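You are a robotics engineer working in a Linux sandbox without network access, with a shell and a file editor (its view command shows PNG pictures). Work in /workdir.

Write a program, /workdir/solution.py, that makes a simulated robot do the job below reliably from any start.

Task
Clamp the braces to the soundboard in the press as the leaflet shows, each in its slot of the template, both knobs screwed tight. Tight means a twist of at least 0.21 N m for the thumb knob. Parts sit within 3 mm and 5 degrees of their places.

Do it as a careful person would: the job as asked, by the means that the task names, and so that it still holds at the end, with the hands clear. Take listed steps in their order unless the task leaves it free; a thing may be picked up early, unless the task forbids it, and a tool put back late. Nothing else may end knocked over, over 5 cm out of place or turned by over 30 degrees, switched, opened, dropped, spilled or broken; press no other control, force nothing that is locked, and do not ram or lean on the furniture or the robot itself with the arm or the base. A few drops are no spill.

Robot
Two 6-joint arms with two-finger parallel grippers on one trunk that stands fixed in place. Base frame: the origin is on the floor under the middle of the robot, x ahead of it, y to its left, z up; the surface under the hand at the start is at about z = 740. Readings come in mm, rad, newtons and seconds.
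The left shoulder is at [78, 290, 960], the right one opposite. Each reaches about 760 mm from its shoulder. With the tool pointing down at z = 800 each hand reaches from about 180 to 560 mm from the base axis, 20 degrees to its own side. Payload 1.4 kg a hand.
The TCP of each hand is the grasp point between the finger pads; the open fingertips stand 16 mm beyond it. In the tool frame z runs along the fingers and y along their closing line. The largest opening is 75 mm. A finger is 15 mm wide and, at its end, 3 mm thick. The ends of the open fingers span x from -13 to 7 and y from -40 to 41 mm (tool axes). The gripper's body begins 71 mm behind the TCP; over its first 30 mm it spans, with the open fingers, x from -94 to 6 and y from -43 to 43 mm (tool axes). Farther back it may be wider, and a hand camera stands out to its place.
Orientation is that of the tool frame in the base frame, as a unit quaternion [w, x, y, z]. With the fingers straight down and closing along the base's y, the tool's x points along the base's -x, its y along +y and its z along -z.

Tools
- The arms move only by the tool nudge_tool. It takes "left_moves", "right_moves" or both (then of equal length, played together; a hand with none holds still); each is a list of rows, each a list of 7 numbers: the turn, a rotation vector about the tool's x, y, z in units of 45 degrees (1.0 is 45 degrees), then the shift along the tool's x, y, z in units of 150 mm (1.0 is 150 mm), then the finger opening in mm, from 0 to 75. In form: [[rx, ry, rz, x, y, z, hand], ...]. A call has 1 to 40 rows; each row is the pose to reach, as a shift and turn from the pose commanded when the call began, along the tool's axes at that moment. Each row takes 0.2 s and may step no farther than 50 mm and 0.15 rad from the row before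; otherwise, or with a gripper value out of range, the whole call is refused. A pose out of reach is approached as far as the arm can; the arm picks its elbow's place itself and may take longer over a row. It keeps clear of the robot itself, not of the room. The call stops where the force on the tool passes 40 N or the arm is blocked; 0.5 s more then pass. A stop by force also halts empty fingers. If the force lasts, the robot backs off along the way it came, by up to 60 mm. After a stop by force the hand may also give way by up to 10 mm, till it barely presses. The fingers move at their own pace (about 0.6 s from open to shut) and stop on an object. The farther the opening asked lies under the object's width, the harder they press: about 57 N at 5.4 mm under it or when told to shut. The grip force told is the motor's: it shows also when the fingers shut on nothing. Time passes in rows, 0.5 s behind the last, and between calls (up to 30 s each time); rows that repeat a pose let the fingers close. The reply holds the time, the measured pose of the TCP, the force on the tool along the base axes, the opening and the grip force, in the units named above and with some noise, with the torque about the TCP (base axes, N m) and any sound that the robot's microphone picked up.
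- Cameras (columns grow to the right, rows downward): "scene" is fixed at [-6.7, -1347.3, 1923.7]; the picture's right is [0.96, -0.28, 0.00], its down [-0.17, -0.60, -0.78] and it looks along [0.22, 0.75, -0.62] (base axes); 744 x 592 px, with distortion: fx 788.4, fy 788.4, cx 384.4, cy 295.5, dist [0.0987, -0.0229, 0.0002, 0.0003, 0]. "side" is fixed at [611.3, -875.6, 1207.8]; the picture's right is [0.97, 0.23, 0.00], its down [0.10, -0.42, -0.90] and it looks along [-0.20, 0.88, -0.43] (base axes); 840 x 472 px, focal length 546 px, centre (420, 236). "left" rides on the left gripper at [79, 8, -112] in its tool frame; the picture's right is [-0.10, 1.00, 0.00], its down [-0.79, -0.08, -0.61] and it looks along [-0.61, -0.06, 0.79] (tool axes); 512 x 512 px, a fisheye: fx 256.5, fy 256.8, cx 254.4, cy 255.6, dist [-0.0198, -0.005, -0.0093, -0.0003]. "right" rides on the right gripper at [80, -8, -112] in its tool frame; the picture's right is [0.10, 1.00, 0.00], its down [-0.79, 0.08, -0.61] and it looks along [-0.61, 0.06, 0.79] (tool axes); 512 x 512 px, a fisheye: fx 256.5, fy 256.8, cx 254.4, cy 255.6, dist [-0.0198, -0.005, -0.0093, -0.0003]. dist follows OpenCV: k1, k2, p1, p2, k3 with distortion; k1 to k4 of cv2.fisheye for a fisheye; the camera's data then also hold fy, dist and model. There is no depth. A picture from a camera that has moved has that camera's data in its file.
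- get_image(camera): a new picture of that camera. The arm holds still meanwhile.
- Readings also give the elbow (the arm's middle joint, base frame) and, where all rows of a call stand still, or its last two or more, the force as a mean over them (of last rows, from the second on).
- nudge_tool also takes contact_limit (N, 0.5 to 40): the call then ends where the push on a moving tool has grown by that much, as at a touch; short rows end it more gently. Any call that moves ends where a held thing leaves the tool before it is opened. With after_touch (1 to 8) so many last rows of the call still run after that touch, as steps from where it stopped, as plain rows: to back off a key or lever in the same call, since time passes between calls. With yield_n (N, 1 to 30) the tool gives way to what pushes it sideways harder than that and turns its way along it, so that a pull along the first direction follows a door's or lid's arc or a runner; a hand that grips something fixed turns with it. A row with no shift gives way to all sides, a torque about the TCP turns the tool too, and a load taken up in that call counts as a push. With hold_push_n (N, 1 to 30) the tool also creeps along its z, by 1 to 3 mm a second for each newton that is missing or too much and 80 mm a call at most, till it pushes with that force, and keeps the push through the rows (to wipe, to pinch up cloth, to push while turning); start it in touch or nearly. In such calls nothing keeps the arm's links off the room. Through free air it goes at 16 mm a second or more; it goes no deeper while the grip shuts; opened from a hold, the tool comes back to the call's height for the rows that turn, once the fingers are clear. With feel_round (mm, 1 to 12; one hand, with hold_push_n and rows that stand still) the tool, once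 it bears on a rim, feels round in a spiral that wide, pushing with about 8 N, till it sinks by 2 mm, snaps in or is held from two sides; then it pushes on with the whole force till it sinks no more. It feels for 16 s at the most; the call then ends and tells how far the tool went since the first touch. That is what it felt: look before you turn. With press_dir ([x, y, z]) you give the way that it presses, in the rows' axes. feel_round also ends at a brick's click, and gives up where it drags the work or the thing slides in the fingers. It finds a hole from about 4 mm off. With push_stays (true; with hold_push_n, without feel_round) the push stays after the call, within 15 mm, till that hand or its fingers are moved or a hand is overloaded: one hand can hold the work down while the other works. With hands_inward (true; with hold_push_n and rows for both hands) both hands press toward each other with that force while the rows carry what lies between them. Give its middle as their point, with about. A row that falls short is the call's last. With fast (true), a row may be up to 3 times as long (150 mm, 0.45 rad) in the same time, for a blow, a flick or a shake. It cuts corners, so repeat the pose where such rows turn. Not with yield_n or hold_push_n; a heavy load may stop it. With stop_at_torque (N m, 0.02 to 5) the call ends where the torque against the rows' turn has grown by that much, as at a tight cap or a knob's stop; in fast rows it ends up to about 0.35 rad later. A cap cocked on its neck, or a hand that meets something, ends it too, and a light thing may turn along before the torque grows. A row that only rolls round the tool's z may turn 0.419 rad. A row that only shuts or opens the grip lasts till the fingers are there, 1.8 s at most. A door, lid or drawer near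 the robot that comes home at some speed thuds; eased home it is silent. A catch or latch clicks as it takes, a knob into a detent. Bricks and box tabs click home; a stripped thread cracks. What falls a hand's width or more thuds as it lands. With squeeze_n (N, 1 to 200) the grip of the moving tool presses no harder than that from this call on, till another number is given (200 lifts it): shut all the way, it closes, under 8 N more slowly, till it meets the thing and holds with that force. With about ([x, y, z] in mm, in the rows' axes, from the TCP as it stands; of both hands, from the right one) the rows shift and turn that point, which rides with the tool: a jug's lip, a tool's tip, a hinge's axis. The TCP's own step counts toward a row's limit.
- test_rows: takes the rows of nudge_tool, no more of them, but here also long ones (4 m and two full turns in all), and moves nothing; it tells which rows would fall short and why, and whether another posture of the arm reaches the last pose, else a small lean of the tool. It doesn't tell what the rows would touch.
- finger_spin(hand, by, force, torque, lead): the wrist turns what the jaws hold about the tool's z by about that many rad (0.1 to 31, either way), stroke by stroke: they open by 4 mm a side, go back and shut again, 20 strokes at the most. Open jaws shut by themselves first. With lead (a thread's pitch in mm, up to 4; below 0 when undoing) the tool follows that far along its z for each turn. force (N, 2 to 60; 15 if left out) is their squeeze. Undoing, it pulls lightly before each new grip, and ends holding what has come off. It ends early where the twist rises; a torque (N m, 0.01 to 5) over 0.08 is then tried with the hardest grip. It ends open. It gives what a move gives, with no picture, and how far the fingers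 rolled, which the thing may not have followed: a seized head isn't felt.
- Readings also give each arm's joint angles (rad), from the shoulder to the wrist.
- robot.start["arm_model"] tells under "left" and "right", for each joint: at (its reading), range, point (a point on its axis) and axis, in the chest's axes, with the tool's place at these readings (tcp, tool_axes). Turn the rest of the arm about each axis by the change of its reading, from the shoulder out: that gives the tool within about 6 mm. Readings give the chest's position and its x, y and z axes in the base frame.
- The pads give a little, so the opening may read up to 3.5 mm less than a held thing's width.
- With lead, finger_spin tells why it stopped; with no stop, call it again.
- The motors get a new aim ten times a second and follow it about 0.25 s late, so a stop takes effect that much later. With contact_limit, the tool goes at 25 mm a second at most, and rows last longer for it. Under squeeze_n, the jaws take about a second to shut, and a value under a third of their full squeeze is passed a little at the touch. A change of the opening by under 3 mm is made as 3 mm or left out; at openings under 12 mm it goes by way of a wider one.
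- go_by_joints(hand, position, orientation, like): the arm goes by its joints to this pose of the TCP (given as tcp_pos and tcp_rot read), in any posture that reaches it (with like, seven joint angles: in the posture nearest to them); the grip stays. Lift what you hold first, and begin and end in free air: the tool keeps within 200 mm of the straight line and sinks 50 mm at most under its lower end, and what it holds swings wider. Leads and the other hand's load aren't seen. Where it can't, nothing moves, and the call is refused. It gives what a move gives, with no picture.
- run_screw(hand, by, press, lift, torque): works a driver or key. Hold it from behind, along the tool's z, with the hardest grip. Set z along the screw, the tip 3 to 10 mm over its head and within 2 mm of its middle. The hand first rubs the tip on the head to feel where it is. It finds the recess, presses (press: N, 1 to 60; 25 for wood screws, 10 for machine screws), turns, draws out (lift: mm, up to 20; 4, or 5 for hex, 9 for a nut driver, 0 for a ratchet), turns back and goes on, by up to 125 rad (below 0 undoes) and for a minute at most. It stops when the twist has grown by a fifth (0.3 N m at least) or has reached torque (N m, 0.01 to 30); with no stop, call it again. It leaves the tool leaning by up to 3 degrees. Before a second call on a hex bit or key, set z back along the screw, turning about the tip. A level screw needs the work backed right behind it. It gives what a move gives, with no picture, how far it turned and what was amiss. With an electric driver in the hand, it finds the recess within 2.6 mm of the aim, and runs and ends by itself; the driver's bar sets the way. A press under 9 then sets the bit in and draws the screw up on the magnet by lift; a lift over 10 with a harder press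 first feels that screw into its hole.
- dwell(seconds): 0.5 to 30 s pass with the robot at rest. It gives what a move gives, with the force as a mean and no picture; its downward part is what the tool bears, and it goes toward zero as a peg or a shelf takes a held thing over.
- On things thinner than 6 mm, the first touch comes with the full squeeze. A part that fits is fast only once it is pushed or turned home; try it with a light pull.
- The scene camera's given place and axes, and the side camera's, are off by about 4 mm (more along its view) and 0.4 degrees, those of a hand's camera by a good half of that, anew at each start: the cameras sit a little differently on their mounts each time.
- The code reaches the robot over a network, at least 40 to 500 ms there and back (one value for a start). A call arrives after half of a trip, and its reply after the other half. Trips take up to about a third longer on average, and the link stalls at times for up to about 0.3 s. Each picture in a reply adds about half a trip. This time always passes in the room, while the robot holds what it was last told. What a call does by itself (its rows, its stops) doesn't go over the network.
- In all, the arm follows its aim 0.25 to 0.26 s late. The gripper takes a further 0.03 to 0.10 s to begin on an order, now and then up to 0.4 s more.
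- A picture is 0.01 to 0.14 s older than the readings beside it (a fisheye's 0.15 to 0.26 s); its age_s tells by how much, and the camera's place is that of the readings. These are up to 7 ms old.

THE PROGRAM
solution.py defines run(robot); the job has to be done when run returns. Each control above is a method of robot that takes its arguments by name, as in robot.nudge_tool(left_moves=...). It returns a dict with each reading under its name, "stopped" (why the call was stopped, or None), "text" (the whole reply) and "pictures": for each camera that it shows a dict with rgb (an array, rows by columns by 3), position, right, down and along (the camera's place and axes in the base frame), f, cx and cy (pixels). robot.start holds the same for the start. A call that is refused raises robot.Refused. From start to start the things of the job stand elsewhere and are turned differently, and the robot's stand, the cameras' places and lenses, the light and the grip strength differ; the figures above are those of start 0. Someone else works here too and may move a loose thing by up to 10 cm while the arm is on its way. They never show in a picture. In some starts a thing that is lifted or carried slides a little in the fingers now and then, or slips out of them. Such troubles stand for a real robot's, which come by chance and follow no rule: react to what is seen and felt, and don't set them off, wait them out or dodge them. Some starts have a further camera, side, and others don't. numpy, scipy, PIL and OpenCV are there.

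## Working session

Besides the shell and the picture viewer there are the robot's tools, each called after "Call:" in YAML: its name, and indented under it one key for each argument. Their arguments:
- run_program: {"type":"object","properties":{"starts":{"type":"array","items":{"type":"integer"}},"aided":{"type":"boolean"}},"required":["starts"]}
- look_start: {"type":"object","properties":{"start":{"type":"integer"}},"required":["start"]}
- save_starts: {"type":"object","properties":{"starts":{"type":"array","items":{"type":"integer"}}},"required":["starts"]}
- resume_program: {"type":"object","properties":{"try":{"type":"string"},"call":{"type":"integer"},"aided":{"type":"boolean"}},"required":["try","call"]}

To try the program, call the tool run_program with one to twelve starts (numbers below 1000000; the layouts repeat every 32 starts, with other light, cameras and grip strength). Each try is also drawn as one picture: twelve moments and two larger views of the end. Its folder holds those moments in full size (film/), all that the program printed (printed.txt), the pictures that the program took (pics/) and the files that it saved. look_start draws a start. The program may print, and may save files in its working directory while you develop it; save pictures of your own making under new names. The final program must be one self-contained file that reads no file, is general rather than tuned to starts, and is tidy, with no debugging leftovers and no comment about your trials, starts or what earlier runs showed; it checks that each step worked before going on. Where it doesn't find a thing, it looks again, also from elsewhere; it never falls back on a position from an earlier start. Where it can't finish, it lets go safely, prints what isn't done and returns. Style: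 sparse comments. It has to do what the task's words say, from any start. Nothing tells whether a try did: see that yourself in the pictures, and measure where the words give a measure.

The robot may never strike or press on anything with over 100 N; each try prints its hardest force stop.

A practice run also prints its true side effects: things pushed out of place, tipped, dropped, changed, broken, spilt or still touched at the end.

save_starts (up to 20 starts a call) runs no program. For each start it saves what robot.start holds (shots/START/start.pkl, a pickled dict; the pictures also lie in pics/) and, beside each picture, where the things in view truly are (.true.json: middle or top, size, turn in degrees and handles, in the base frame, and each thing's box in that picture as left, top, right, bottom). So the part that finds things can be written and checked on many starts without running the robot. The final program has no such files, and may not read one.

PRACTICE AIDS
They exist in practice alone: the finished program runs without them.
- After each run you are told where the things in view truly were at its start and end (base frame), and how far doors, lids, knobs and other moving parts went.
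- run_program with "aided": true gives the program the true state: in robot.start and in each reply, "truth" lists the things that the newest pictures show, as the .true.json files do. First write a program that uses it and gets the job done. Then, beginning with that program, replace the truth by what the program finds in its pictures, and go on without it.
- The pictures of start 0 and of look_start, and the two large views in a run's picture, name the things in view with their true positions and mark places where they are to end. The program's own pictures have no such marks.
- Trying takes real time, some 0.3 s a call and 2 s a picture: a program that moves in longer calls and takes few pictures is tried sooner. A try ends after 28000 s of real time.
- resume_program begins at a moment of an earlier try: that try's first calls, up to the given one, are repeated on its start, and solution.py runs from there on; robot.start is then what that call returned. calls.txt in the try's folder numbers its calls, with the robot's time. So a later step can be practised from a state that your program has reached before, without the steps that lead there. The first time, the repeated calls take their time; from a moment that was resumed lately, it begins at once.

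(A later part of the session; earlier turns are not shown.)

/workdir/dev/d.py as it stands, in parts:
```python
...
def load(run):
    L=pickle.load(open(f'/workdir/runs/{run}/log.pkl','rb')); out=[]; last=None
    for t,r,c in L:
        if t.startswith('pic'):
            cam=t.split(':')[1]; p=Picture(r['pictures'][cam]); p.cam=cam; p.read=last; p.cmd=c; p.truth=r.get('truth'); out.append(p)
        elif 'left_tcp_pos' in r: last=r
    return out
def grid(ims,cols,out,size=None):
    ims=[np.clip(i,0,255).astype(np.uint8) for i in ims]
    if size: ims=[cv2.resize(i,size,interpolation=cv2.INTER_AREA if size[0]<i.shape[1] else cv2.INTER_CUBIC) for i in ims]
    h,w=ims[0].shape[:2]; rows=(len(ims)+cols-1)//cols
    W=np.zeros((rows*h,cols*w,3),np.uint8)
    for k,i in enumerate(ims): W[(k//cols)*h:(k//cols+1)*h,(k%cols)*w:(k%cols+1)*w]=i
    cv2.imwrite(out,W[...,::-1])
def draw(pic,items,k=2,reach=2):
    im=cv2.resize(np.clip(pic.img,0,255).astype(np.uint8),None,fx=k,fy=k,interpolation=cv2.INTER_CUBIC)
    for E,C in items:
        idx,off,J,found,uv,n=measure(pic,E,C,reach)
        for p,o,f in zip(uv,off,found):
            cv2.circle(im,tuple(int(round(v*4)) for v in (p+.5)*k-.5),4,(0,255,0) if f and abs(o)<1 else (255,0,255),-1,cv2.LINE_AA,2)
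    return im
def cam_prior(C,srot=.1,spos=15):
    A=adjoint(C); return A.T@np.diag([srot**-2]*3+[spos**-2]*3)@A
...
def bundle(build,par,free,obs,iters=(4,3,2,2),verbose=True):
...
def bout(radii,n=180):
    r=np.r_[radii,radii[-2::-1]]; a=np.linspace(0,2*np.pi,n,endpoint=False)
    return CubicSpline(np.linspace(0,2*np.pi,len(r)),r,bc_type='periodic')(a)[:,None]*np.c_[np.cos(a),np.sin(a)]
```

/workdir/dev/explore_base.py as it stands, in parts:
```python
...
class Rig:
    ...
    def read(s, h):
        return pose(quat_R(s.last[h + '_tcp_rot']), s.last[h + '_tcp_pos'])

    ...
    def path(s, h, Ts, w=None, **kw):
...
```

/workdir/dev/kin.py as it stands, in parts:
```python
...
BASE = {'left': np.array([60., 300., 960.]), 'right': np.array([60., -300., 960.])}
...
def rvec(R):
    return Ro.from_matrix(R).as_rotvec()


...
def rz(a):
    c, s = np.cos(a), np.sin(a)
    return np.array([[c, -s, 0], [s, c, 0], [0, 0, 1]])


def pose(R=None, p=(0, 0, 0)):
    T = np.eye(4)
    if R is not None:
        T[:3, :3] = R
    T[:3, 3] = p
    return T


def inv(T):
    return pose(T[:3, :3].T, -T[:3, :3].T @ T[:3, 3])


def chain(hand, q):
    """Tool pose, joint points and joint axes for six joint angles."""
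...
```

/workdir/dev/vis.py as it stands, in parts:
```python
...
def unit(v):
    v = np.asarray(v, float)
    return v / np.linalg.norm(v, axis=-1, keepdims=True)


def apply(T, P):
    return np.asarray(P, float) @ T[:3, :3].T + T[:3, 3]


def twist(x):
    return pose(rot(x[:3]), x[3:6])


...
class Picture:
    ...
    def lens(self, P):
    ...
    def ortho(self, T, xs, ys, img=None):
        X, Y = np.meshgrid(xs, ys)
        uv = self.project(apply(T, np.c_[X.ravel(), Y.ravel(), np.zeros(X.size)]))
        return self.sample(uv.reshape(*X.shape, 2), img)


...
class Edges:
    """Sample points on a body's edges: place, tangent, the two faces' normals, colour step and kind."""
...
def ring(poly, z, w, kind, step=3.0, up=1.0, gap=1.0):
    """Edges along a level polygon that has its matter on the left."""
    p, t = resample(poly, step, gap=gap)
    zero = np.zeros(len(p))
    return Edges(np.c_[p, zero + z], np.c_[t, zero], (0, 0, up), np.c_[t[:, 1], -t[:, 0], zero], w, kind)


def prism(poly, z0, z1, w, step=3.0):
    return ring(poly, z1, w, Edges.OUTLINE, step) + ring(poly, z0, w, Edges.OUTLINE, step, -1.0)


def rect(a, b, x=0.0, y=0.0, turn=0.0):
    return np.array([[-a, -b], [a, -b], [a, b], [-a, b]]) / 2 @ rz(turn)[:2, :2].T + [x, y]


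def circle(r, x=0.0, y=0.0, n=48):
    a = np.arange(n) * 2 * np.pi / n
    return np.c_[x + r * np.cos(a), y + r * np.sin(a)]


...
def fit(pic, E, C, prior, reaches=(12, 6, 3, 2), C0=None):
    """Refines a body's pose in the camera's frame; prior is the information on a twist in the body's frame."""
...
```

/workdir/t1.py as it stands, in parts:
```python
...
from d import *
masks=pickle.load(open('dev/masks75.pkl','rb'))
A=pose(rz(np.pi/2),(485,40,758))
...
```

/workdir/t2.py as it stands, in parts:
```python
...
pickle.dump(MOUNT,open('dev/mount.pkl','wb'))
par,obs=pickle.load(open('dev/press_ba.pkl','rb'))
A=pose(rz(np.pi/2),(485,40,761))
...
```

```bash
cd /workdir; cat > t3.py <<'E'
import sys; sys.path.insert(0,'dev')
from d import *
from scipy.optimize import least_squares
MOUNT=pickle.load(open('dev/mount.pkl','rb')); D=pickle.load(open('dev/armdata.pkl','rb'))
def torque(h,q):
    T,P,A=chain(h,q)
    c=[(P[1]+P[2])/2,(P[2]+P[3])/2,(P[3]+P[4])/2,apply(T,[-44,0,-110])]; m=[1.4,1.0,.45,1.0]; first=[1,2,3,5]
    return np.array([sum(mm*np.cross(cc-P[j],[0,0,-9.81])@A[j]/1000 for cc,mm,f in zip(c,m,first) if f>=j) for j in range(6)])
for key,rows in D.items():
    h=key[1]
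    tq=[torque(h,r[0]) for r in rows]
    for name,use in [('off',['o']),('off+mount',['o','m']),('+base',['o','m','b']),('off+mount+flex',['o','m','c']),('off+mount+play',['o','m','p']),('o+m+flex+play',['o','m','c','p']),('all',['o','m','c','p','b','g'])]:
        def res(x,raw=False):
            v={k:np.zeros(6) for k in 'ombcpg'}
            for i,k in enumerate(use): v[k]=x[6*i:6*i+6]
            out=[]
            for (q,qc,Tc,i),t in zip(rows,tq):
                qq=q+np.radians(v['o']+v['c']*t+v['p']*np.tanh(np.degrees(q-qc)/.1)+v['g']*(q-[0,.6,1.4,.8,1.57,0]))
                B=pose(None,BASE[h]); s=np.r_[[np.pi/180]*3,1,1,1]
                T=B@twist(v['b']*s)@inv(B)@chain(h,qq)[0]@twist(v['m']*s)
                Tt=Tc@inv(MOUNT[h])
                out.append(np.r_[np.degrees(rvec(Tt[:3,:3]@T[:3,:3].T))*3,Tt[:3,3]-T[:3,3]])
            out=np.array(out)
            return out if raw else np.r_[out.ravel(),x*.05]
        r=least_squares(res,np.zeros(6*len(use)),loss='soft_l1')
        o=res(r.x,True)
        print(key,name,'rms deg',o[:,:3].std(0)/3,'mm',np.sqrt((o[:,3:]**2).mean(0)))
        if name in('off+mount','o+m+flex+play','all'): print('      ',{k:r.x[6*i:6*i+6] for i,k in enumerate(use)})
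E
python3 t3.py
```

```text
('004_start23', 'left') off rms deg [0.31 0.31 0.25] mm [2.13 1.99 2.54]
('004_start23', 'left') off+mount rms deg [0.22 0.24 0.26] mm [1.9  2.11 1.86]
       {'o': array([-0.57, -1.57,  3.34, -3.76, -2.72, -0.26]), 'm': array([-0.29, -0.45,  0.15,  1.11,  0.14, -3.94])}
('004_start23', 'left') +base rms deg [0.14 0.21 0.25] mm [0.39 1.06 0.4 ]
('004_start23', 'left') off+mount+flex rms deg [0.35 0.28 0.24] mm [1.22 1.69 0.94]
('004_start23', 'left') off+mount+play rms deg [0.24 0.26 0.13] mm [1.68 1.91 1.91]
('004_start23', 'left') o+m+flex+play rms deg [0.33 0.31 0.12] mm [1.16 1.47 0.82]
       {'o': array([-0.69, -5.17,  2.71, -2.75, -2.6 , -0.03]), 'm': array([-0.09, -0.49,  0.47, -0.06, -0.56,  4.47]), 'c': array([ 0.  ,  0.25,  0.14,  0.51,  3.47, -0.  ]), 'p': array([0.11, 0.07, 0.03, 0.04, 0.1 , 0.13])}
('004_start23', 'left') all rms deg [0.09 0.15 0.07] mm [0.35 0.67 0.34]
       {'o': array([-0.47,  0.76,  0.85, -2.8 , -3.3 , -0.22]), 'm': array([-0.24, -0.4 ,  0.43,  0.53, -0.28, -0.94]), 'c': array([ 0.  ,  0.01, -0.13,  1.15, -3.81, -0.  ]), 'p': array([0.12, 0.03, 0.01, 0.05, 0.1 , 0.1 ]), 'b': array([  0.06,  -1.08,   0.47, -10.18,   3.26,  -0.95]), 'g': array([-0.17,  0.22,  0.11,  0.67, -2.78, -0.07])}
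('004_start23', 'right') off rms deg [0.28 0.3  0.22] mm [2.   2.67 2.57]
('004_start23', 'right') off+mount rms deg [0.25 0.28 0.2 ] mm [1.99 2.7  2.34]
       {'o': array([-0.98,  2.42, -2.81,  4.13,  0.06,  0.51]), 'm': array([-0.21,  0.16,  0.46,  0.48,  0.08,  1.9 ])}
('004_start23', 'right') +base rms deg [0.14 0.2  0.2 ] mm [0.94 1.2  0.85]
('004_start23', 'right') off+mount+flex rms deg [0.34 0.33 0.2 ] mm [1.56 2.58 1.41]
('004_start23', 'right') off+mount+play rms deg [0.22 0.28 0.1 ] mm [1.7  2.17 2.2 ]
('004_start23', 'right') o+m+flex+play rms deg [0.31 0.37 0.1 ] mm [1.22 2.05 1.27]
       {'o': array([-0.99,  3.92, -4.77,  3.58,  0.11,  0.55]), 'm': array([-0.31,  0.16,  0.44,  0.34,  0.14,  1.09]), 'c': array([-0.  , -0.12,  0.36,  1.24,  0.07, -0.  ]), 'p': array([ 0.19,  0.08,  0.01, -0.01,  0.14,  0.08])}
('004_start23', 'right') all rms deg [0.07 0.16 0.07] mm [0.44 0.38 0.57]
       {'o': array([ 0.13,  0.05,  1.29,  4.02, -0.16,  1.22]), 'm': array([-0.32, -0.  ,  1.1 ,  0.46,  0.14, -0.34]), 'c': array([ 0.  ,  0.06, -0.35,  0.9 , -1.  , -0.  ]), 'p': array([0.17, 0.07, 0.02, 0.06, 0.11, 0.08]), 'b': array([ -0.18,  -0.83,   0.13,  14.14,  -3.99, -10.03]), 'g': array([-0.02,  0.11,  0.16,  0.38, -1.22, -0.02])}
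('004_start2', 'left') off rms deg [0.38 0.38 0.28] mm [2.45 4.59 1.77]
('004_start2', 'left') off+mount rms deg [0.37 0.36 0.29] mm [1.46 4.3  2.59]
       {'o': array([-0.54,  2.03, -1.54,  1.88,  1.03,  0.45]), 'm': array([-0.2 , -0.05, -0.83,  0.98,  0.49, -6.36])}
('004_start2', 'left') +base rms deg [0.25 0.34 0.3 ] mm [0.73 4.75 0.99]
('004_start2', 'left') off+mount+flex rms deg [0.43 0.49 0.28] mm [1.14 4.22 1.22]
('004_start2', 'left') off+mount+play rms deg [0.33 0.32 0.14] mm [1.77 3.94 1.99]
('004_start2', 'left') o+m+flex+play rms deg [0.4  0.43 0.13] mm [1.22 3.87 1.14]
       {'o': array([-0.63,  2.91, -2.95,  2.01,  0.96,  0.47]), 'm': array([-0.32, -0.01, -0.8 ,  0.92,  0.42, -3.83]), 'c': array([-0.  , -0.12,  0.25,  0.6 , -0.12,  0.  ]), 'p': array([ 0.22,  0.09, -0.01,  0.06,  0.2 ,  0.15])}
('004_start2', 'left') all rms deg [0.21 0.33 0.13] mm [0.66 4.39 0.77]
       {'o': array([ 0.17,  1.78, -1.33,  2.44,  0.87,  0.73]), 'm': array([-0.22, -0.14, -1.46,  0.45,  0.96, -4.88]), 'c': array([ 0.  , -0.05,  0.16,  0.87, -1.21,  0.  ]), 'p': array([0.18, 0.1 , 0.03, 0.08, 0.14, 0.1 ]), 'b': array([-0.12, -1.16, -0.17,  8.36,  2.91, -6.74]), 'g': array([-0.16,  0.81,  0.49,  0.66, -0.94, -0.09])}
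('004_start2', 'right') off rms deg [0.39 0.34 0.28] mm [2.28 1.8  1.06]
('004_start2', 'right') off+mount rms deg [0.27 0.22 0.33] mm [1.3  1.55 0.86]
       {'o': array([ 0.89,  0.2 ,  0.56, -0.81,  1.99, -2.03]), 'm': array([ 0.01, -0.45, -0.9 ,  1.84, -1.46, -4.25])}
('004_start2', 'right') +base rms deg [0.18 0.24 0.3 ] mm [1.17 1.25 0.86]
('004_start2', 'right') off+mount+flex rms deg [0.25 0.22 0.32] mm [1.31 1.55 0.85]
('004_start2', 'right') off+mount+play rms deg [0.25 0.2  0.19] mm [0.94 0.92 0.77]
('004_start2', 'right') o+m+flex+play rms deg [0.24 0.17 0.18] mm [0.93 0.95 0.75]
       {'o': array([ 0.92, -0.55,  0.16, -0.64,  2.06, -2.07]), 'm': array([-0.06, -0.4 , -0.82,  1.79, -1.63, -1.94]), 'c': array([-0.  ,  0.05,  0.07,  0.26,  0.24,  0.  ]), 'p': array([0.19, 0.08, 0.06, 0.14, 0.23, 0.17])}
('004_start2', 'right') all rms deg [0.11 0.17 0.16] mm [0.76 0.65 0.59]
       {'o': array([ 0.21,  0.41,  1.08,  0.02,  1.5 , -2.22]), 'm': array([-0.04, -0.33, -0.99,  1.83, -1.6 , -5.94]), 'c': array([-0.  ,  0.06, -0.26,  0.55, -0.91, -0.  ]), 'p': array([0.17, 0.1 , 0.07, 0.16, 0.14, 0.16]), 'b': array([ 0.21, -1.25,  0.21, -0.78,  2.87, -8.18]), 'g': array([ 0.06,  0.2 ,  0.22,  0.52, -1.02, -0.01])}
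```

```bash
cd /workdir; cat > t4.py <<'E'
import sys; sys.path.insert(0,'dev')
from d import *
masks=pickle.load(open('dev/masks75.pkl','rb'))
par,obs=pickle.load(open('dev/press_ba.pkl','rb'))
A=pose(rz(np.pi/2),(485,40,761))
P=load('004_start23')
for r,i,C in obs:
    if r=='004_start23': P[i].T=A@inv(C)
xs,ys=np.arange(-170,170,1/3),np.arange(100,-100,-1/3)
def mosaic(T,ids):
    st=[]
    for i in ids:
        p=P[i]; im=p.ortho(T,xs,ys); m=p.ortho(T,xs,ys,masks[p.cam].astype(np.float32))>.9
        st.append(np.where(m[...,None],im,np.nan))
    im=np.nan_to_num(np.nanmedian(st,0)).astype(np.uint8).copy()
    for x in range(-160,161,20): cv2.line(im,((x+170)*3,0),((x+170)*3,8),(255,255,255)); cv2.putText(im,str(x),((x+170)*3-12,20),0,.35,(255,255,255))
    for y in range(-80,81,20): cv2.line(im,(0,(100-y)*3),(8,(100-y)*3),(255,255,255)); cv2.putText(im,str(y),(10,(100-y)*3+4),0,.35,(255,255,255))
    return im
import warnings; warnings.simplefilter('ignore')
grid([mosaic(pose(rz(np.radians(1)),(419,-212,771)),[60,61,64,66,62]),mosaic(pose(rz(np.radians(-2)),(380,308,766)),[27,29,26]),mosaic(pose(rz(np.radians(91)),(313,28,748)),[24,26,20,35,22,28]),mosaic(pose(rz(0),(404,-352,747)),[61,64,66,62])],2,'v1.png')
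E
python3 t4.py
```

```text
(no output)
```

View /workdir/v1.png

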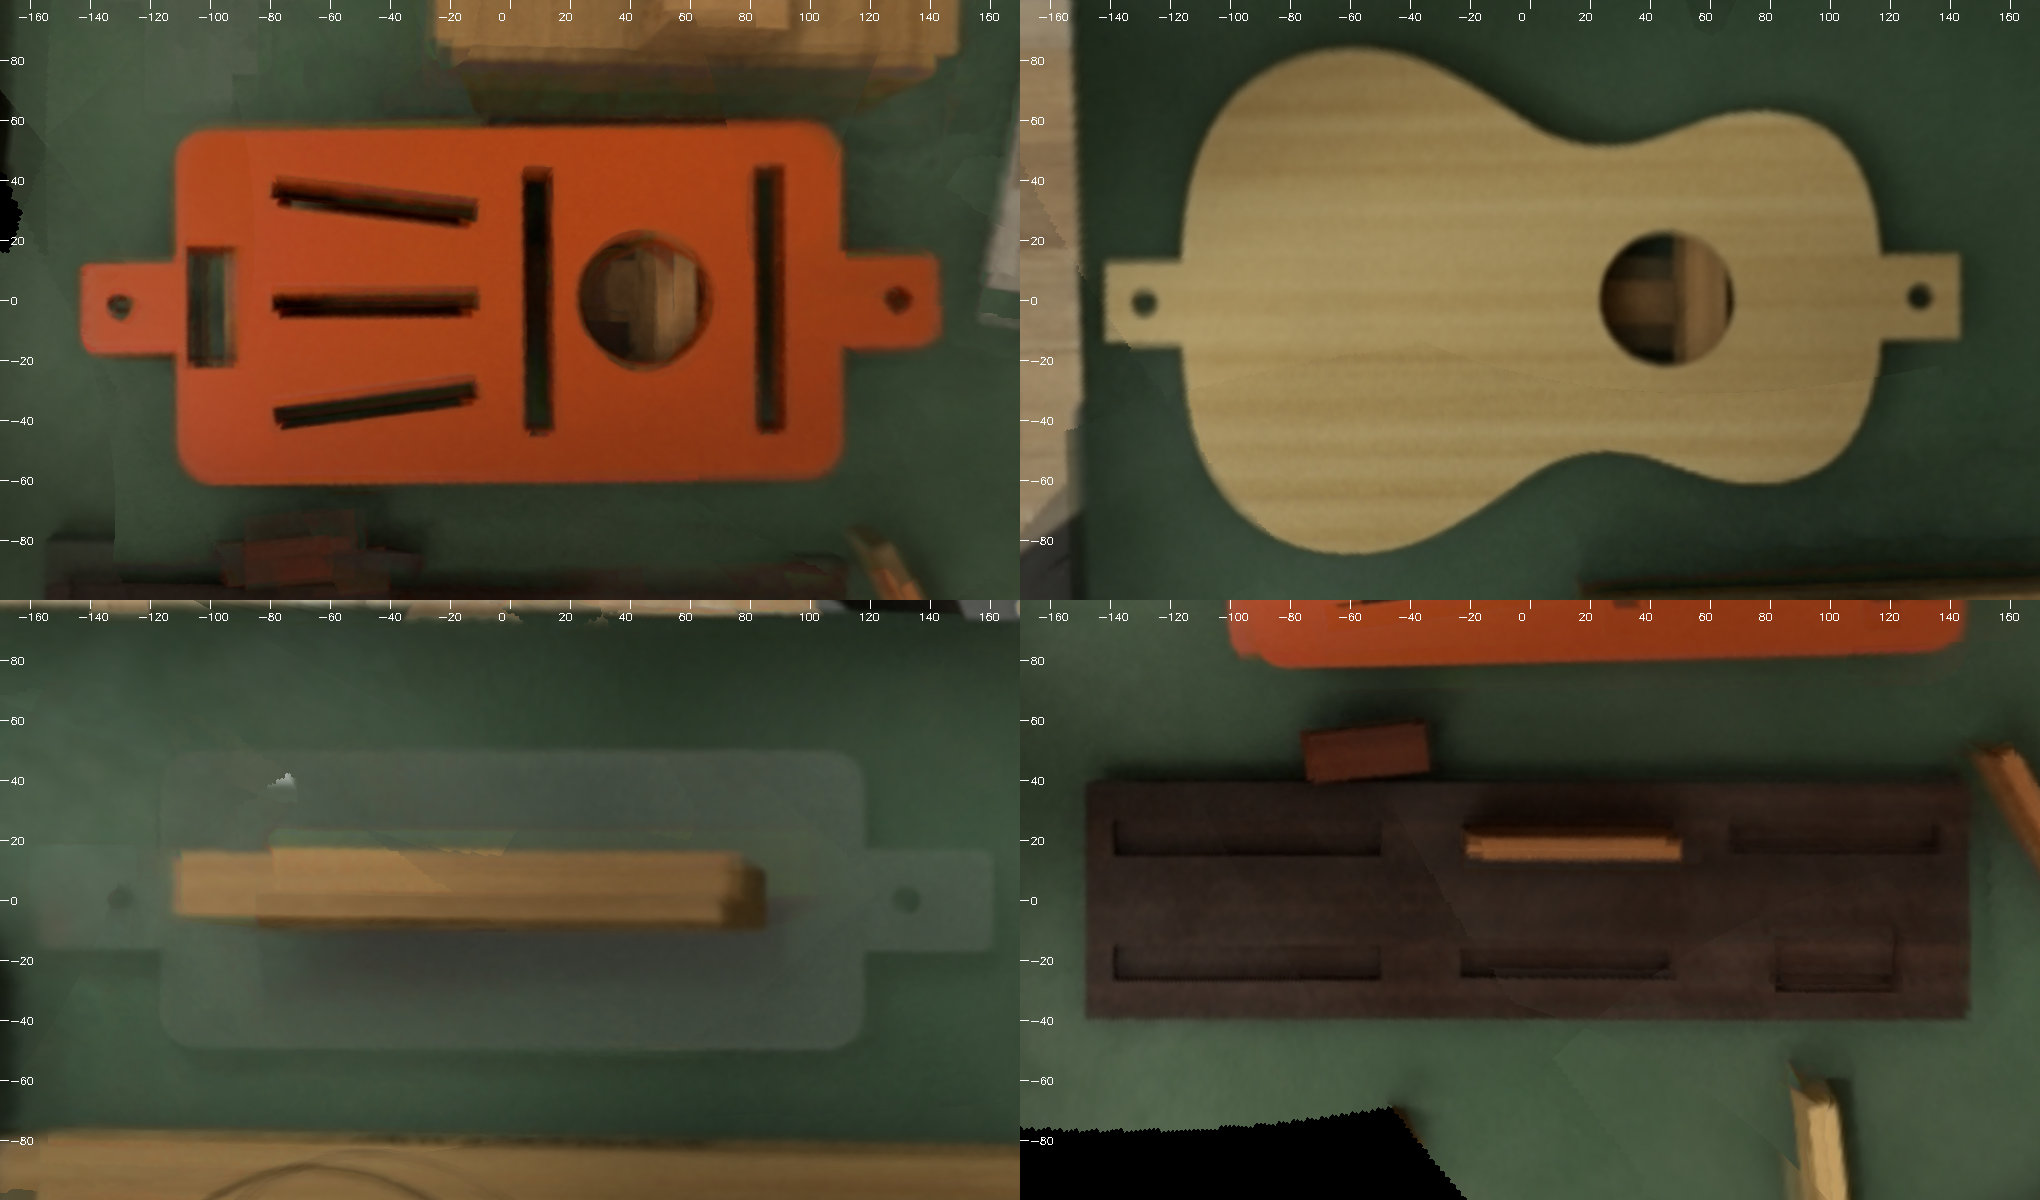

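```bash
cd /workdir; cat >> dev/vis.py <<'E'


def eared(a, b, r, tip, half, rt=0.01):
    """Outline of a plate with round corners and an ear at each end."""
    t = np.linspace(0, np.pi / 2, 7)
    arc = np.c_[np.cos(t), np.sin(t)]
    q = np.vstack([[tip - rt, half - rt] + rt * arc, [a, half], [a - r, b - r] + r * arc])
    top = np.vstack([q, q[::-1] * [-1, 1]])
    return np.vstack([top, -top])


def block(a, b, z0, z1, w, step=3.0, x=0.0):
    """All twelve edges of an upright box."""
    edges = prism(rect(a, b, x), z0, z1, w, step)
    z = np.linspace(z0 + 1.5, z1 - 1.5, max(2, round((z1 - z0) / step)))
    for sx, sy in ((1, 1), (1, -1), (-1, 1), (-1, -1)):
        edges += Edges(np.c_[z * 0 + x + sx * a / 2, z * 0 + sy * b / 2, z], (0, 0, 1), (sx, 0, 0), (0, sy, 0), w, Edges.OUTLINE)
    return edges
E
cat > t5.py <<'E'
import sys; sys.path.insert(0,'dev')
from d import *
masks=pickle.load(open('dev/masks75.pkl','rb'))
ppar,pobs=pickle.load(open('dev/press_ba.pkl','rb'))
A=pose(rz(np.pi/2),(485,40,761))
R={r:load(r) for r in ['004_start23','004_start2']}
for r,i,C in pobs: R[r][i].T=A@inv(C); R[r][i].ok=True
def gather(E,poses,minn=150,frac=.6):
    obs=[]
    for r,P in R.items():
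        for p in P:
            if p.cam not in masks: continue
            p.free=masks[p.cam]; C=inv(p.T)@poses[r]
            if np.linalg.norm(C[:3,3])>330: continue
            C,H,g,n=fit(p,E,C,cam_prior(C,.02,3) if hasattr(p,'ok') else cam_prior(C),(6,4,3,2) if hasattr(p,'ok') else (30,20,10,5,3,2))
            if g>frac*n and g>minn: obs.append([p,C])
    print(len(obs),'views'); return obs
w=(1,-1,0)
def tmpl(p):
    E=prism(eared(p['a'],p['b'],p['r'],144,p['half'],p['rt']),0,p['h'],w)
    holes=[circle(p['sr'],p['sx']),rect(p['cw'],p['cl'],p['c1']),rect(p['cw'],p['cl'],p['c2']),rect(p['tw'],p['tl'],p['tx']),rect(p['fl'],p['fw'],p['f0']),
      rect(p['fl'],p['fw'],p['fx'],p['fy'],-np.radians(p['fa'])),rect(p['fl'],p['fw'],p['fx'],-p['fy'],np.radians(p['fa']))]
    for q in holes: E+=ring(q[::-1],p['h'],w,1,2.5)
    for s in(1,-1): E+=ring(circle(p['hr'],s*p['hx'])[::-1],p['h'],w,1,1.5)
    return E
tp=dict(a=112,b=59.5,r=12,half=15,rt=4,h=7,sr=24,sx=46,cw=10.5,cl=89.5,c1=9.5,c2=87,tw=17.5,tl=41.5,tx=-100,fl=69.5,fw=8.5,f0=-45,fx=-45,fy=34,fa=7,hr=4.5,hx=131)
obs=gather(tmpl(tp),{'004_start23':pose(rz(np.radians(1)),(419,-212,764)),'004_start2':pose(None,(410,-219,764))})
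bundle(tmpl,tp,list(tp),obs,(4,3,2,2,2))
print('z',[round((o[0].T@o[1])[2,3],1) for o in obs if hasattr(o[0],'ok')])
ims=[draw(o[0],[(tmpl(tp),o[1])])[::-1,::-1] for o in sorted(obs,key=lambda o:np.linalg.norm(o[1][:3,3]))[:2]]
def board(p):
    o=bout([p[f'r{i}'] for i in range(25)],360)
    up=o[:181]; up=up[up[:,1]>16]
    top=np.vstack([[144,p['half']],[up[0,0]+.15,p['half']],up,[up[-1,0]-.15,p['half']],[-144,p['half']]])
    E=prism(np.vstack([top,top[::-1]*[1,-1]]),0,2,(.7,-.3,0))+ring(circle(p['sr'],p['sx'])[::-1],2,(.4,.2,0),1,2.5)
    for s in(1,-1): E+=ring(circle(p['hr'],s*p['hx'])[::-1],2,(.5,0,0),1,1.5)
    return E
bp={f'r{i}':ppar[f'r{i}']-1 for i in range(25)}; bp.update(half=14.5,sr=23,sx=46,hr=4.5,hx=131)
obs=gather(board(bp),{'004_start23':pose(rz(np.radians(-2)),(380,308,764)),'004_start2':pose(rz(np.radians(-2)),(343,318,764))})
bundle(board,bp,[k for k in bp],obs,(4,3,2,2,2))
print('z',[round((o[0].T@o[1])[2,3],1) for o in obs if hasattr(o[0],'ok')])
print([round(bp[f'r{i}']-ppar[f'r{i}'],1) for i in range(25)])
ims+=[draw(o[0],[(board(bp),o[1])])[::-1,::-1] for o in sorted(obs,key=lambda o:np.linalg.norm(o[1][:3,3]))[:2]]
def caul(p):
    g=(.8,-.5,.6)
    E=prism(eared(p['a'],p['b'],p['r'],160,p['half'],p['rt']),0,p['h'],g)+block(p['hl'],p['hw'],p['h'],p['top'],(1,-.5,-.5))
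    for s in(1,-1): E+=ring(circle(p['hr'],s*p['hx'])[::-1],p['h'],g,1,1.5)
    return E
cp=dict(a=118,b=50,r=12,half=17,rt=3,h=8,hl=160,hw=18,top=34,hr=4.5,hx=131)
obs=gather(caul(cp),{'004_start23':pose(rz(np.radians(91)),(313,28,740)),'004_start2':pose(rz(np.radians(93)),(319,37,740))},100,.45)
bundle(caul,cp,list(cp),obs,(4,4,3,3,2,2,2))
print('z',[round((o[0].T@o[1])[2,3],1) for o in obs if hasattr(o[0],'ok')])
ims+=[draw(o[0],[(caul(cp),o[1])])[::-1,::-1] for o in sorted(obs,key=lambda o:np.linalg.norm(o[1][:3,3]))[:2]]
grid(ims,3,'v1.png',(660,660))
pickle.dump((tp,bp,cp),open('dev/parts_ba.pkl','wb'))
E
python3 t5.py
```

```text
45 views
reach 4 mad 0.415 step 3.21
reach 3 mad 0.141 step 0.66
reach 2 mad 0.133 step 0.4
reach 2 mad 0.134 step 0.38
reach 2 mad 0.134 step 0.34
{'a': (112.14, 0.02), 'b': (60.12, 0.01), 'r': (12.98, 0.04), 'half': (15.33, 0.01), 'rt': (5.77, 0.07), 'h': (2.01, 0.04), 'sr': (22.48, 0.01), 'sx': (46.08, 0.02), 'cw': (9.13, 0.01), 'cl': (88.27, 0.03), 'c1': (10.02, 0.01), 'c2': (87.79, 0.01), 'tw': (15.99, 0.03), 'tl': (40.44, 0.04), 'tx': (-99.7, 0.02), 'fl': (68.54, 0.03), 'fw': (7.2, 0.01), 'f0': (-44.91, 0.03), 'fx': (-44.9, 0.02), 'fy': (33.91, 0.01), 'fa': (6.99, 0.02), 'hr': (3.81, 0.01), 'hx': (130.54, 0.02)}
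z [np.float64(764.2), np.float64(766.0), np.float64(764.2), np.float64(763.4), np.float64(764.0), np.float64(764.1), np.float64(764.5), np.float64(766.7), np.float64(766.6), np.float64(765.4), np.float64(766.1), np.float64(766.7), np.float64(764.1), np.float64(766.6), np.float64(766.7), np.float64(769.7), np.float64(766.6), np.float64(765.7), np.float64(765.9), np.float64(766.2), np.float64(765.6), np.float64(766.2), np.float64(766.1), np.float64(766.4), np.float64(766.3), np.float64(766.8), np.float64(765.1), np.float64(766.0), np.float64(763.7), np.float64(764.6), np.float64(764.5), np.float64(764.7), np.float64(766.0), np.float64(766.4), np.float64(766.8), np.float64(765.5), np.float64(764.8), np.float64(766.0), np.float64(765.8), np.float64(766.4), np.float64(765.7), np.float64(766.4), np.float64(765.4)]
22 views
reach 4 mad 0.185 step 0.87
reach 3 mad 0.081 step 0.16
reach 2 mad 0.08 step 0.08
reach 2 mad 0.08 step 0.01
reach 2 mad 0.079 step 0.01
{'r0': (117.56, 0.56), 'r1': (118.59, 0.08), 'r2': (119.29, 0.04), 'r3': (118.58, 0.03), 'r4': (113.82, 0.04), 'r5': (102.48, 0.04), 'r6': (85.01, 0.05), 'r7': (67.71, 0.05), 'r8': (59.65, 0.04), 'r9': (55.88, 0.04), 'r10': (54.83, 0.04), 'r11': (55.83, 0.04), 'r12': (59.32, 0.04), 'r13': (65.71, 0.05), 'r14': (74.6, 0.05), 'r15': (85.93, 0.05), 'r16': (97.34, 0.04), 'r17': (107.17, 0.04), 'r18': (115.19, 0.04), 'r19': (120.51, 0.04), 'r20': (122.63, 0.04), 'r21': (122.17, 0.05), 'r22': (120.53, 0.05), 'r23': (119.03, 0.09), 'r24': (118.5, 0.66), 'half': (14.15, 0.02), 'sr': (22.66, 0.01), 'sx': (45.96, 0.04), 'hr': (3.93, 0.02), 'hx': (130.67, 0.03)}
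z [np.float64(762.3), np.float64(758.4), np.float64(761.8), np.float64(762.8), np.float64(761.3), np.float64(762.1), np.float64(761.2), np.float64(761.9), np.float64(760.9), np.float64(760.8), np.float64(762.6), np.float64(761.2), np.float64(763.0), np.float64(762.3), np.float64(760.7), np.float64(762.3), np.float64(761.7)]
[np.float64(-0.5), np.float64(-0.2), np.float64(-0.1), np.float64(-0.2), np.float64(-0.4), np.float64(-0.3), np.float64(-0.2), np.float64(-0.1), np.float64(-0.2), np.float64(-0.2), np.float64(-0.3), np.float64(-0.2), np.float64(-0.2), np.float64(-0.4), np.float64(-0.4), np.float64(-0.5), np.float64(-0.4), np.float64(-0.6), np.float64(-0.3), np.float64(-0.3), np.float64(-0.3), np.float64(-0.1), np.float64(-0.0), np.float64(-0.1), np.float64(-0.0)]
81 views
reach 4 mad 0.213 step 5.77
reach 4 mad 0.15 step 2.52
reach 3 mad 0.122 step 2.54
reach 3 mad 0.112 step 1.04
reach 2 mad 0.106 step 0.27
reach 2 mad 0.106 step 0.13
reach 2 mad 0.106 step 0.06
{'a': (116.94, 0.01), 'b': (50.15, 0.01), 'r': (12.62, 0.03), 'half': (17.02, 0.01), 'rt': (4.81, 0.06), 'h': (0.74, 0.04), 'hl': (167.58, 0.03), 'hw': (20.29, 0.01), 'top': (24.33, 0.04), 'hr': (4.26, 0.01), 'hx': (130.95, 0.02)}
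z [np.float64(745.3), np.float64(745.1), np.float64(744.1), np.float64(746.0), np.float64(745.0), np.float64(744.2), np.float64(744.8), np.float64(745.4), np.float64(749.1), np.float64(745.7), np.float64(745.7), np.float64(745.5), np.float64(745.1), np.float64(745.1), np.float64(745.8), np.float64(744.3), np.float64(746.6), np.float64(745.6), np.float64(745.7), np.float64(746.4), np.float64(746.7), np.float64(744.2), np.float64(745.3), np.float64(746.2), np.float64(746.1), np.float64(745.7), np.float64(746.5), np.float64(745.8), np.float64(746.3), np.float64(745.6), np.float64(745.7), np.float64(746.6), np.float64(746.4), np.float64(746.8), np.float64(745.8), np.float64(745.9), np.float64(746.3), np.float64(744.8), np.float64(745.4), np.float64(746.2), np.float64(745.5), np.float64(745.3), np.float64(744.8), np.float64(746.3), np.float64(745.2), np.float64(744.8), np.float64(747.5), np.float64(744.9), np.float64(745.7), np.float64(748.0), np.float64(745.1), np.float64(745.4), np.float64(745.3), np.float64(745.5), np.float64(745.6), np.float64(746.2), np.float64(745.8), np.float64(744.6), np.float64(746.6), np.float64(745.3), np.float64(745.9), np.float64(746.8), np.float64(746.6), np.float64(743.9), np.float64(745.8), np.float64(746.4), np.float64(746.8), np.float64(746.5), np.float64(747.1), np.float64(746.5), np.float64(746.0), np.float64(747.7), np.float64(746.5), np.float64(746.4), np.float64(745.3), np.float64(744.8), np.float64(747.0), np.float64(745.9), np.float64(746.9), np.float64(746.7), np.float64(746.5)]
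```

View /workdir/v1.png

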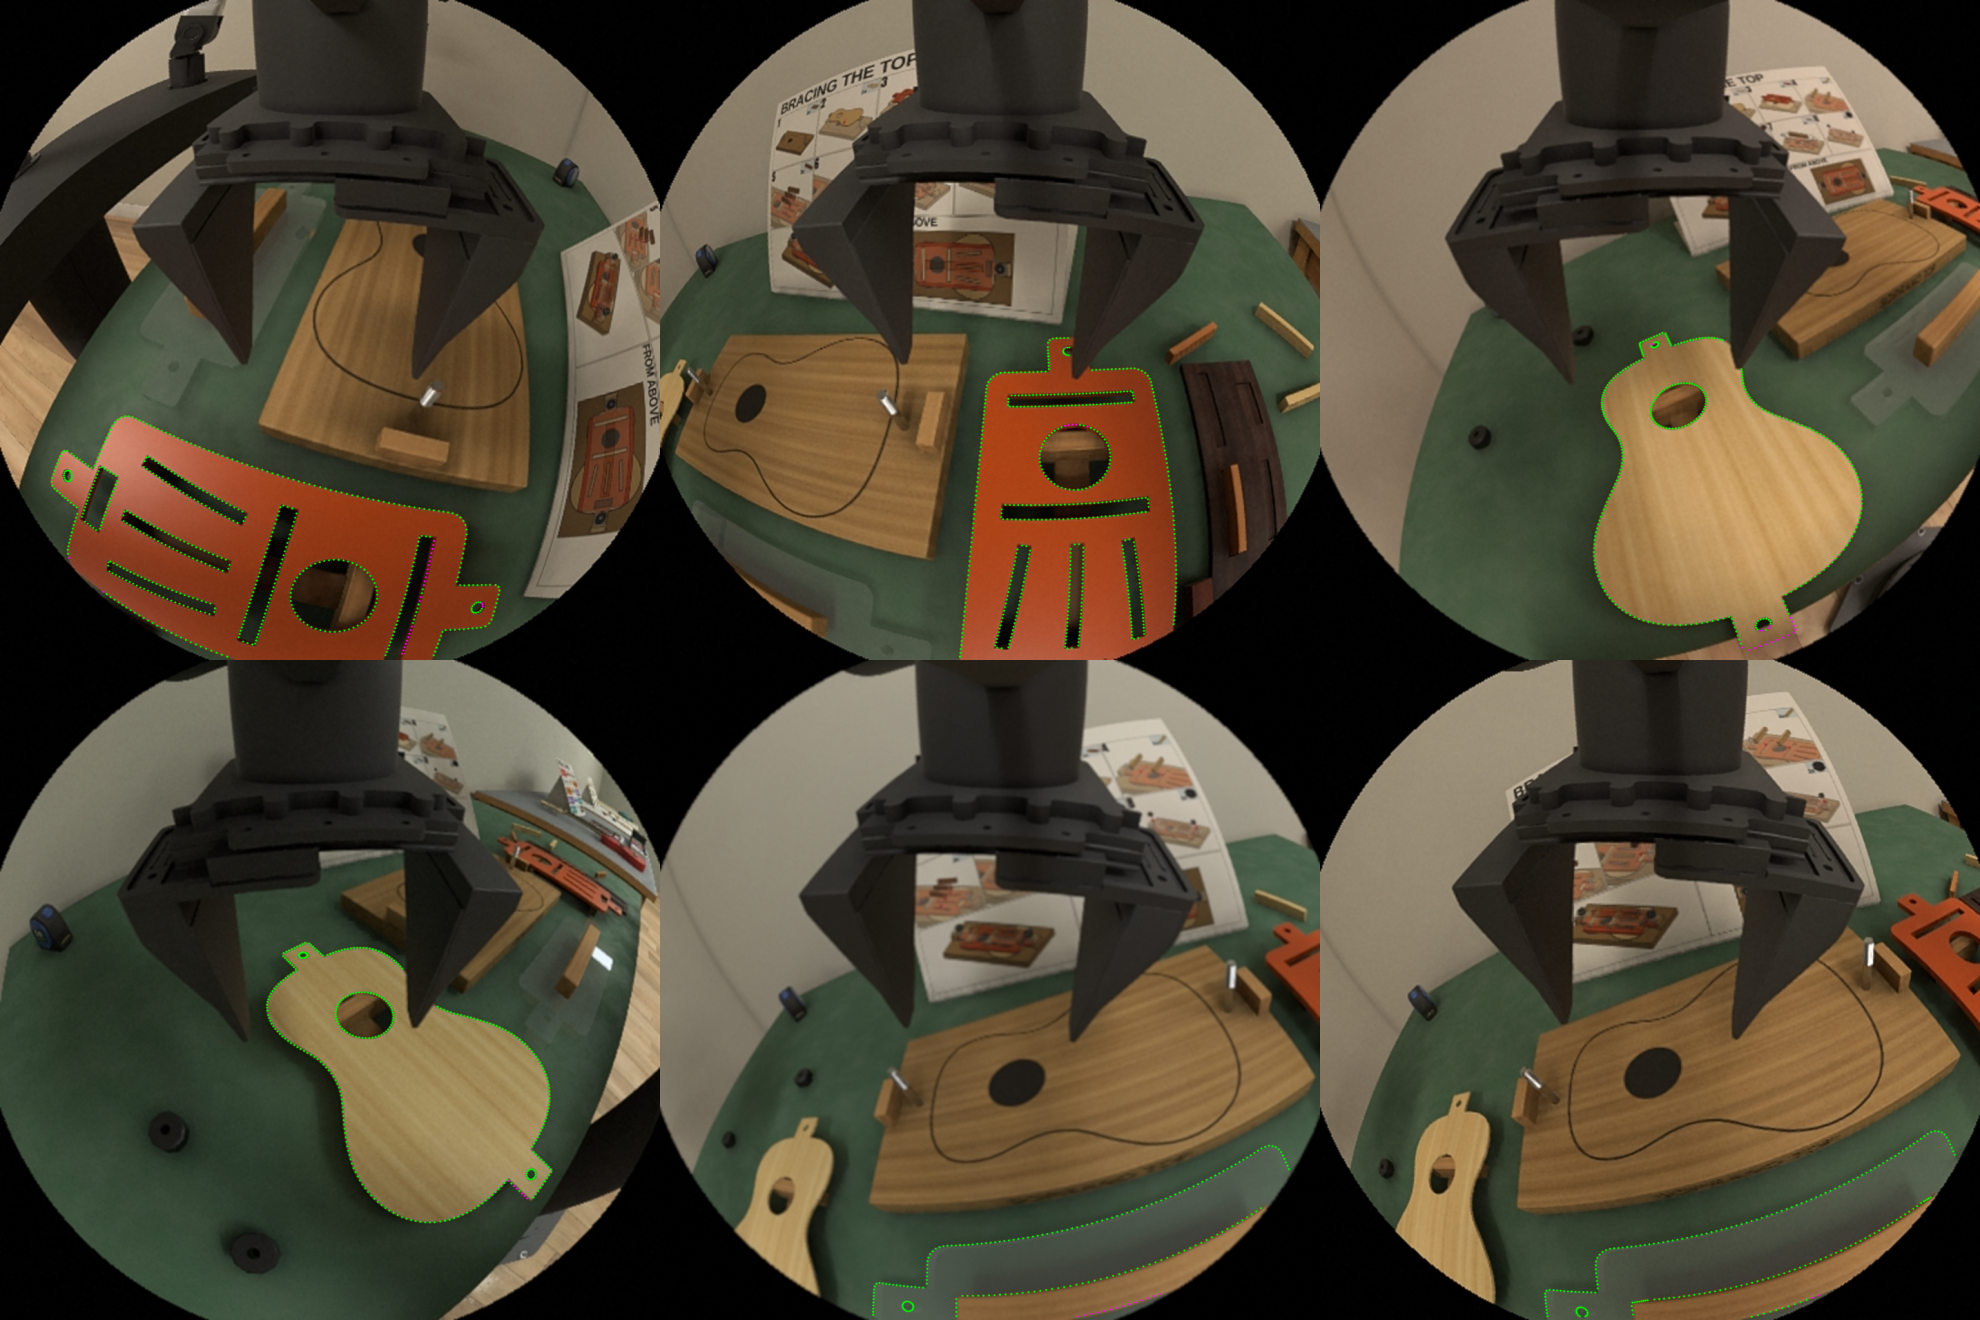

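```bash
cd /workdir; cat > t6.py <<'E'
import sys; sys.path.insert(0,'dev')
from d import *
masks=pickle.load(open('dev/masks75.pkl','rb'))
ppar,pobs=pickle.load(open('dev/press_ba.pkl','rb'))
tp,bp,cp=pickle.load(open('dev/parts_ba.pkl','rb'))
src=open('t5.py').read()
A=pose(rz(np.pi/2),(485,40,764))
G=float(sys.argv[1])
R={r:load(r) for r in ['004_start23','004_start2']}
for P in R.values():
    for p in P: p.raw=p.img; p.img=(p.img/128)**G*128
def press(p):
    return prism(rect(p['L'],p['W']),-p['h'],0,(1,-1,0),4)+ring(circle(p['cr'],p['cx']),0,(-.4,-.2,0),1)+ring(bout([p[f'r{i}'] for i in range(25)]),0,(.4,.3,0),2)
obs=[]
for r,i,C in pobs: R[r][i].free=masks[R[r][i].cam]; obs.append([R[r][i],C])
bundle(press,ppar,['W','h','cx','cr','r0','r12','r24'],obs,(2,2),False)
for p,C in obs: p.T=A@inv(C); p.ok=True
exec(src[src.index('def gather'):src.index('tp=dict')]); exec(src[src.index('def board'):src.index('bp={')]); exec(src[src.index('def caul'):src.index('cp=dict')])
def zz(obs): print('  z',np.median([(o[0].T@o[1])[2,3] for o in obs if hasattr(o[0],'ok')]).round(2))
o=gather(board(bp),{'004_start23':pose(rz(np.radians(-2)),(380,308,764)),'004_start2':pose(rz(np.radians(-2)),(343,318,764))})
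bundle(board,bp,['half','sr','sx','hr','hx','r4','r10','r17'],o,(2,2),False); zz(o)
tp['h']=7
def tm2(p):
    E=tmpl(p); return E[(E.kind==0)|True]
def tm3(p):
    E=tmpl(p); m=E.kind==1; B=E[m]; B.P[:,2]=0; B.N1[:]=(0,0,-1); E.kind[:]=0; B.kind[:]=0
    return E+B
o=gather(tm3(tp),{'004_start23':pose(rz(np.radians(1)),(419,-212,764)),'004_start2':pose(None,(410,-219,764))},150,.4)
bundle(tm3,tp,list(tp),o,(3,3,2,2,2),True); zz(o)
o=gather(caul(cp),{'004_start23':pose(rz(np.radians(91)),(313,28,748)),'004_start2':pose(rz(np.radians(93)),(319,37,748))},100,.45)
bundle(caul,cp,list(cp),o,(3,2,2),False); zz(o)
if G>2:
    ims=[]
    for s in (1,-1):
        v=sorted(obs,key=lambda o:np.linalg.norm(apply(o[1],[131*s,0,40])))
        n=0
        for p,C in v:
            uv=p.lens(apply(C,[[131*s,0,25]]))[0]
            if np.linalg.norm(uv-256)>215 or not p.free[int(uv[1]),int(uv[0])]: continue
            e=inv(C)[:3,3]-[131*s,0,0]
            if np.hypot(*e[:2])<45: continue
            d=unit(np.r_[e[:2],0]); side=np.cross([0,0,1],d)
            T=A@pose(np.c_[side,[0,0,1],d],(131*s,0,0))
            im=p.ortho(T,np.arange(-12,12,.1),np.arange(60,-6,-.1),p.raw).copy()
            for x in(-4,4): im[::6,int((x+12)*10)]=(0,255,255)
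            for z in range(0,60,5): im[int((60-z)*10),:12]=255
            cv2.putText(im,f'el{np.degrees(np.arctan2(e[2]-45,np.hypot(*e[:2]))):.0f}',(15,15),0,.5,(255,255,255))
            ims.append(im); n+=1
            if n==4: break
    grid(ims,8,'v1.png')
E
python3 t6.py 1; python3 t6.py 2.2
```

```text
{'W': (183.66, 0.01), 'h': (20.69, 0.03), 'cx': (46.01, 0.01), 'cr': (22.92, 0.0), 'r0': (118.1, 0.01), 'r12': (59.5, 0.02), 'r24': (118.54, 0.02)}
24 views
{'half': (14.15, 0.01), 'sr': (22.66, 0.01), 'sx': (45.96, 0.02), 'hr': (3.92, 0.02), 'hx': (130.66, 0.02), 'r4': (113.84, 0.03), 'r10': (54.83, 0.03), 'r17': (107.17, 0.03)}
  z 764.76
51 views
reach 3 mad 0.193 step 1.88
reach 3 mad 0.149 step 0.27
reach 2 mad 0.14 step 0.07
reach 2 mad 0.14 step 0.07
reach 2 mad 0.141 step 0.07
{'a': (112.14, 0.01), 'b': (60.27, 0.01), 'r': (12.92, 0.04), 'half': (15.09, 0.01), 'rt': (5.21, 0.06), 'h': (4.75, 0.02), 'sr': (22.86, 0.01), 'sx': (46.08, 0.01), 'cw': (9.71, 0.01), 'cl': (88.97, 0.03), 'c1': (9.91, 0.01), 'c2': (87.9, 0.01), 'tw': (16.82, 0.03), 'tl': (41.3, 0.04), 'tx': (-100.0, 0.02), 'fl': (69.14, 0.03), 'fw': (7.88, 0.01), 'f0': (-45.01, 0.03), 'fx': (-45.09, 0.02), 'fy': (33.99, 0.01), 'fa': (7.03, 0.01), 'hr': (4.23, 0.01), 'hx': (130.93, 0.02)}
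  z 766.72
84 views
{'a': (116.93, 0.01), 'b': (50.14, 0.01), 'r': (12.63, 0.03), 'half': (17.02, 0.01), 'rt': (4.8, 0.06), 'h': (0.76, 0.04), 'hl': (167.65, 0.03), 'hw': (20.29, 0.01), 'top': (24.33, 0.04), 'hr': (4.26, 0.01), 'hx': (130.95, 0.02)}
  z 748.81
{'W': (182.44, 0.01), 'h': (20.36, 0.03), 'cx': (46.07, 0.01), 'cr': (23.34, 0.0), 'r0': (118.25, 0.02), 'r12': (59.57, 0.02), 'r24': (118.66, 0.02)}
24 views
{'half': (13.83, 0.02), 'sr': (23.01, 0.01), 'sx': (45.99, 0.02), 'hr': (4.29, 0.02), 'hx': (131.06, 0.02), 'r4': (113.91, 0.03), 'r10': (54.68, 0.03), 'r17': (107.26, 0.03)}
  z 764.41
48 views
reach 3 mad 0.264 step 1.49
reach 3 mad 0.109 step 0.81
reach 2 mad 0.109 step 0.33
reach 2 mad 0.114 step 0.48
reach 2 mad 0.115 step 0.53
{'a': (111.98, 0.01), 'b': (60.0, 0.01), 'r': (12.32, 0.04), 'half': (14.61, 0.01), 'rt': (4.63, 0.07), 'h': (4.63, 0.03), 'sr': (23.31, 0.01), 'sx': (46.08, 0.02), 'cw': (10.81, 0.01), 'cl': (90.18, 0.03), 'c1': (9.93, 0.01), 'c2': (88.19, 0.01), 'tw': (15.51, 0.04), 'tl': (42.27, 0.04), 'tx': (-99.3, 0.03), 'fl': (70.07, 0.04), 'fw': (8.96, 0.01), 'f0': (-45.21, 0.03), 'fx': (-45.23, 0.02), 'fy': (34.07, 0.01), 'fa': (6.98, 0.01), 'hr': (4.66, 0.01), 'hx': (131.37, 0.02)}
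  z 766.91
84 views
{'a': (117.02, 0.01), 'b': (50.09, 0.01), 'r': (12.6, 0.03), 'half': (17.02, 0.01), 'rt': (4.84, 0.06), 'h': (-0.07, 0.04), 'hl': (168.54, 0.03), 'hw': (20.72, 0.01), 'top': (22.78, 0.04), 'hr': (4.34, 0.01), 'hx': (131.01, 0.02)}
  z 749.38
```

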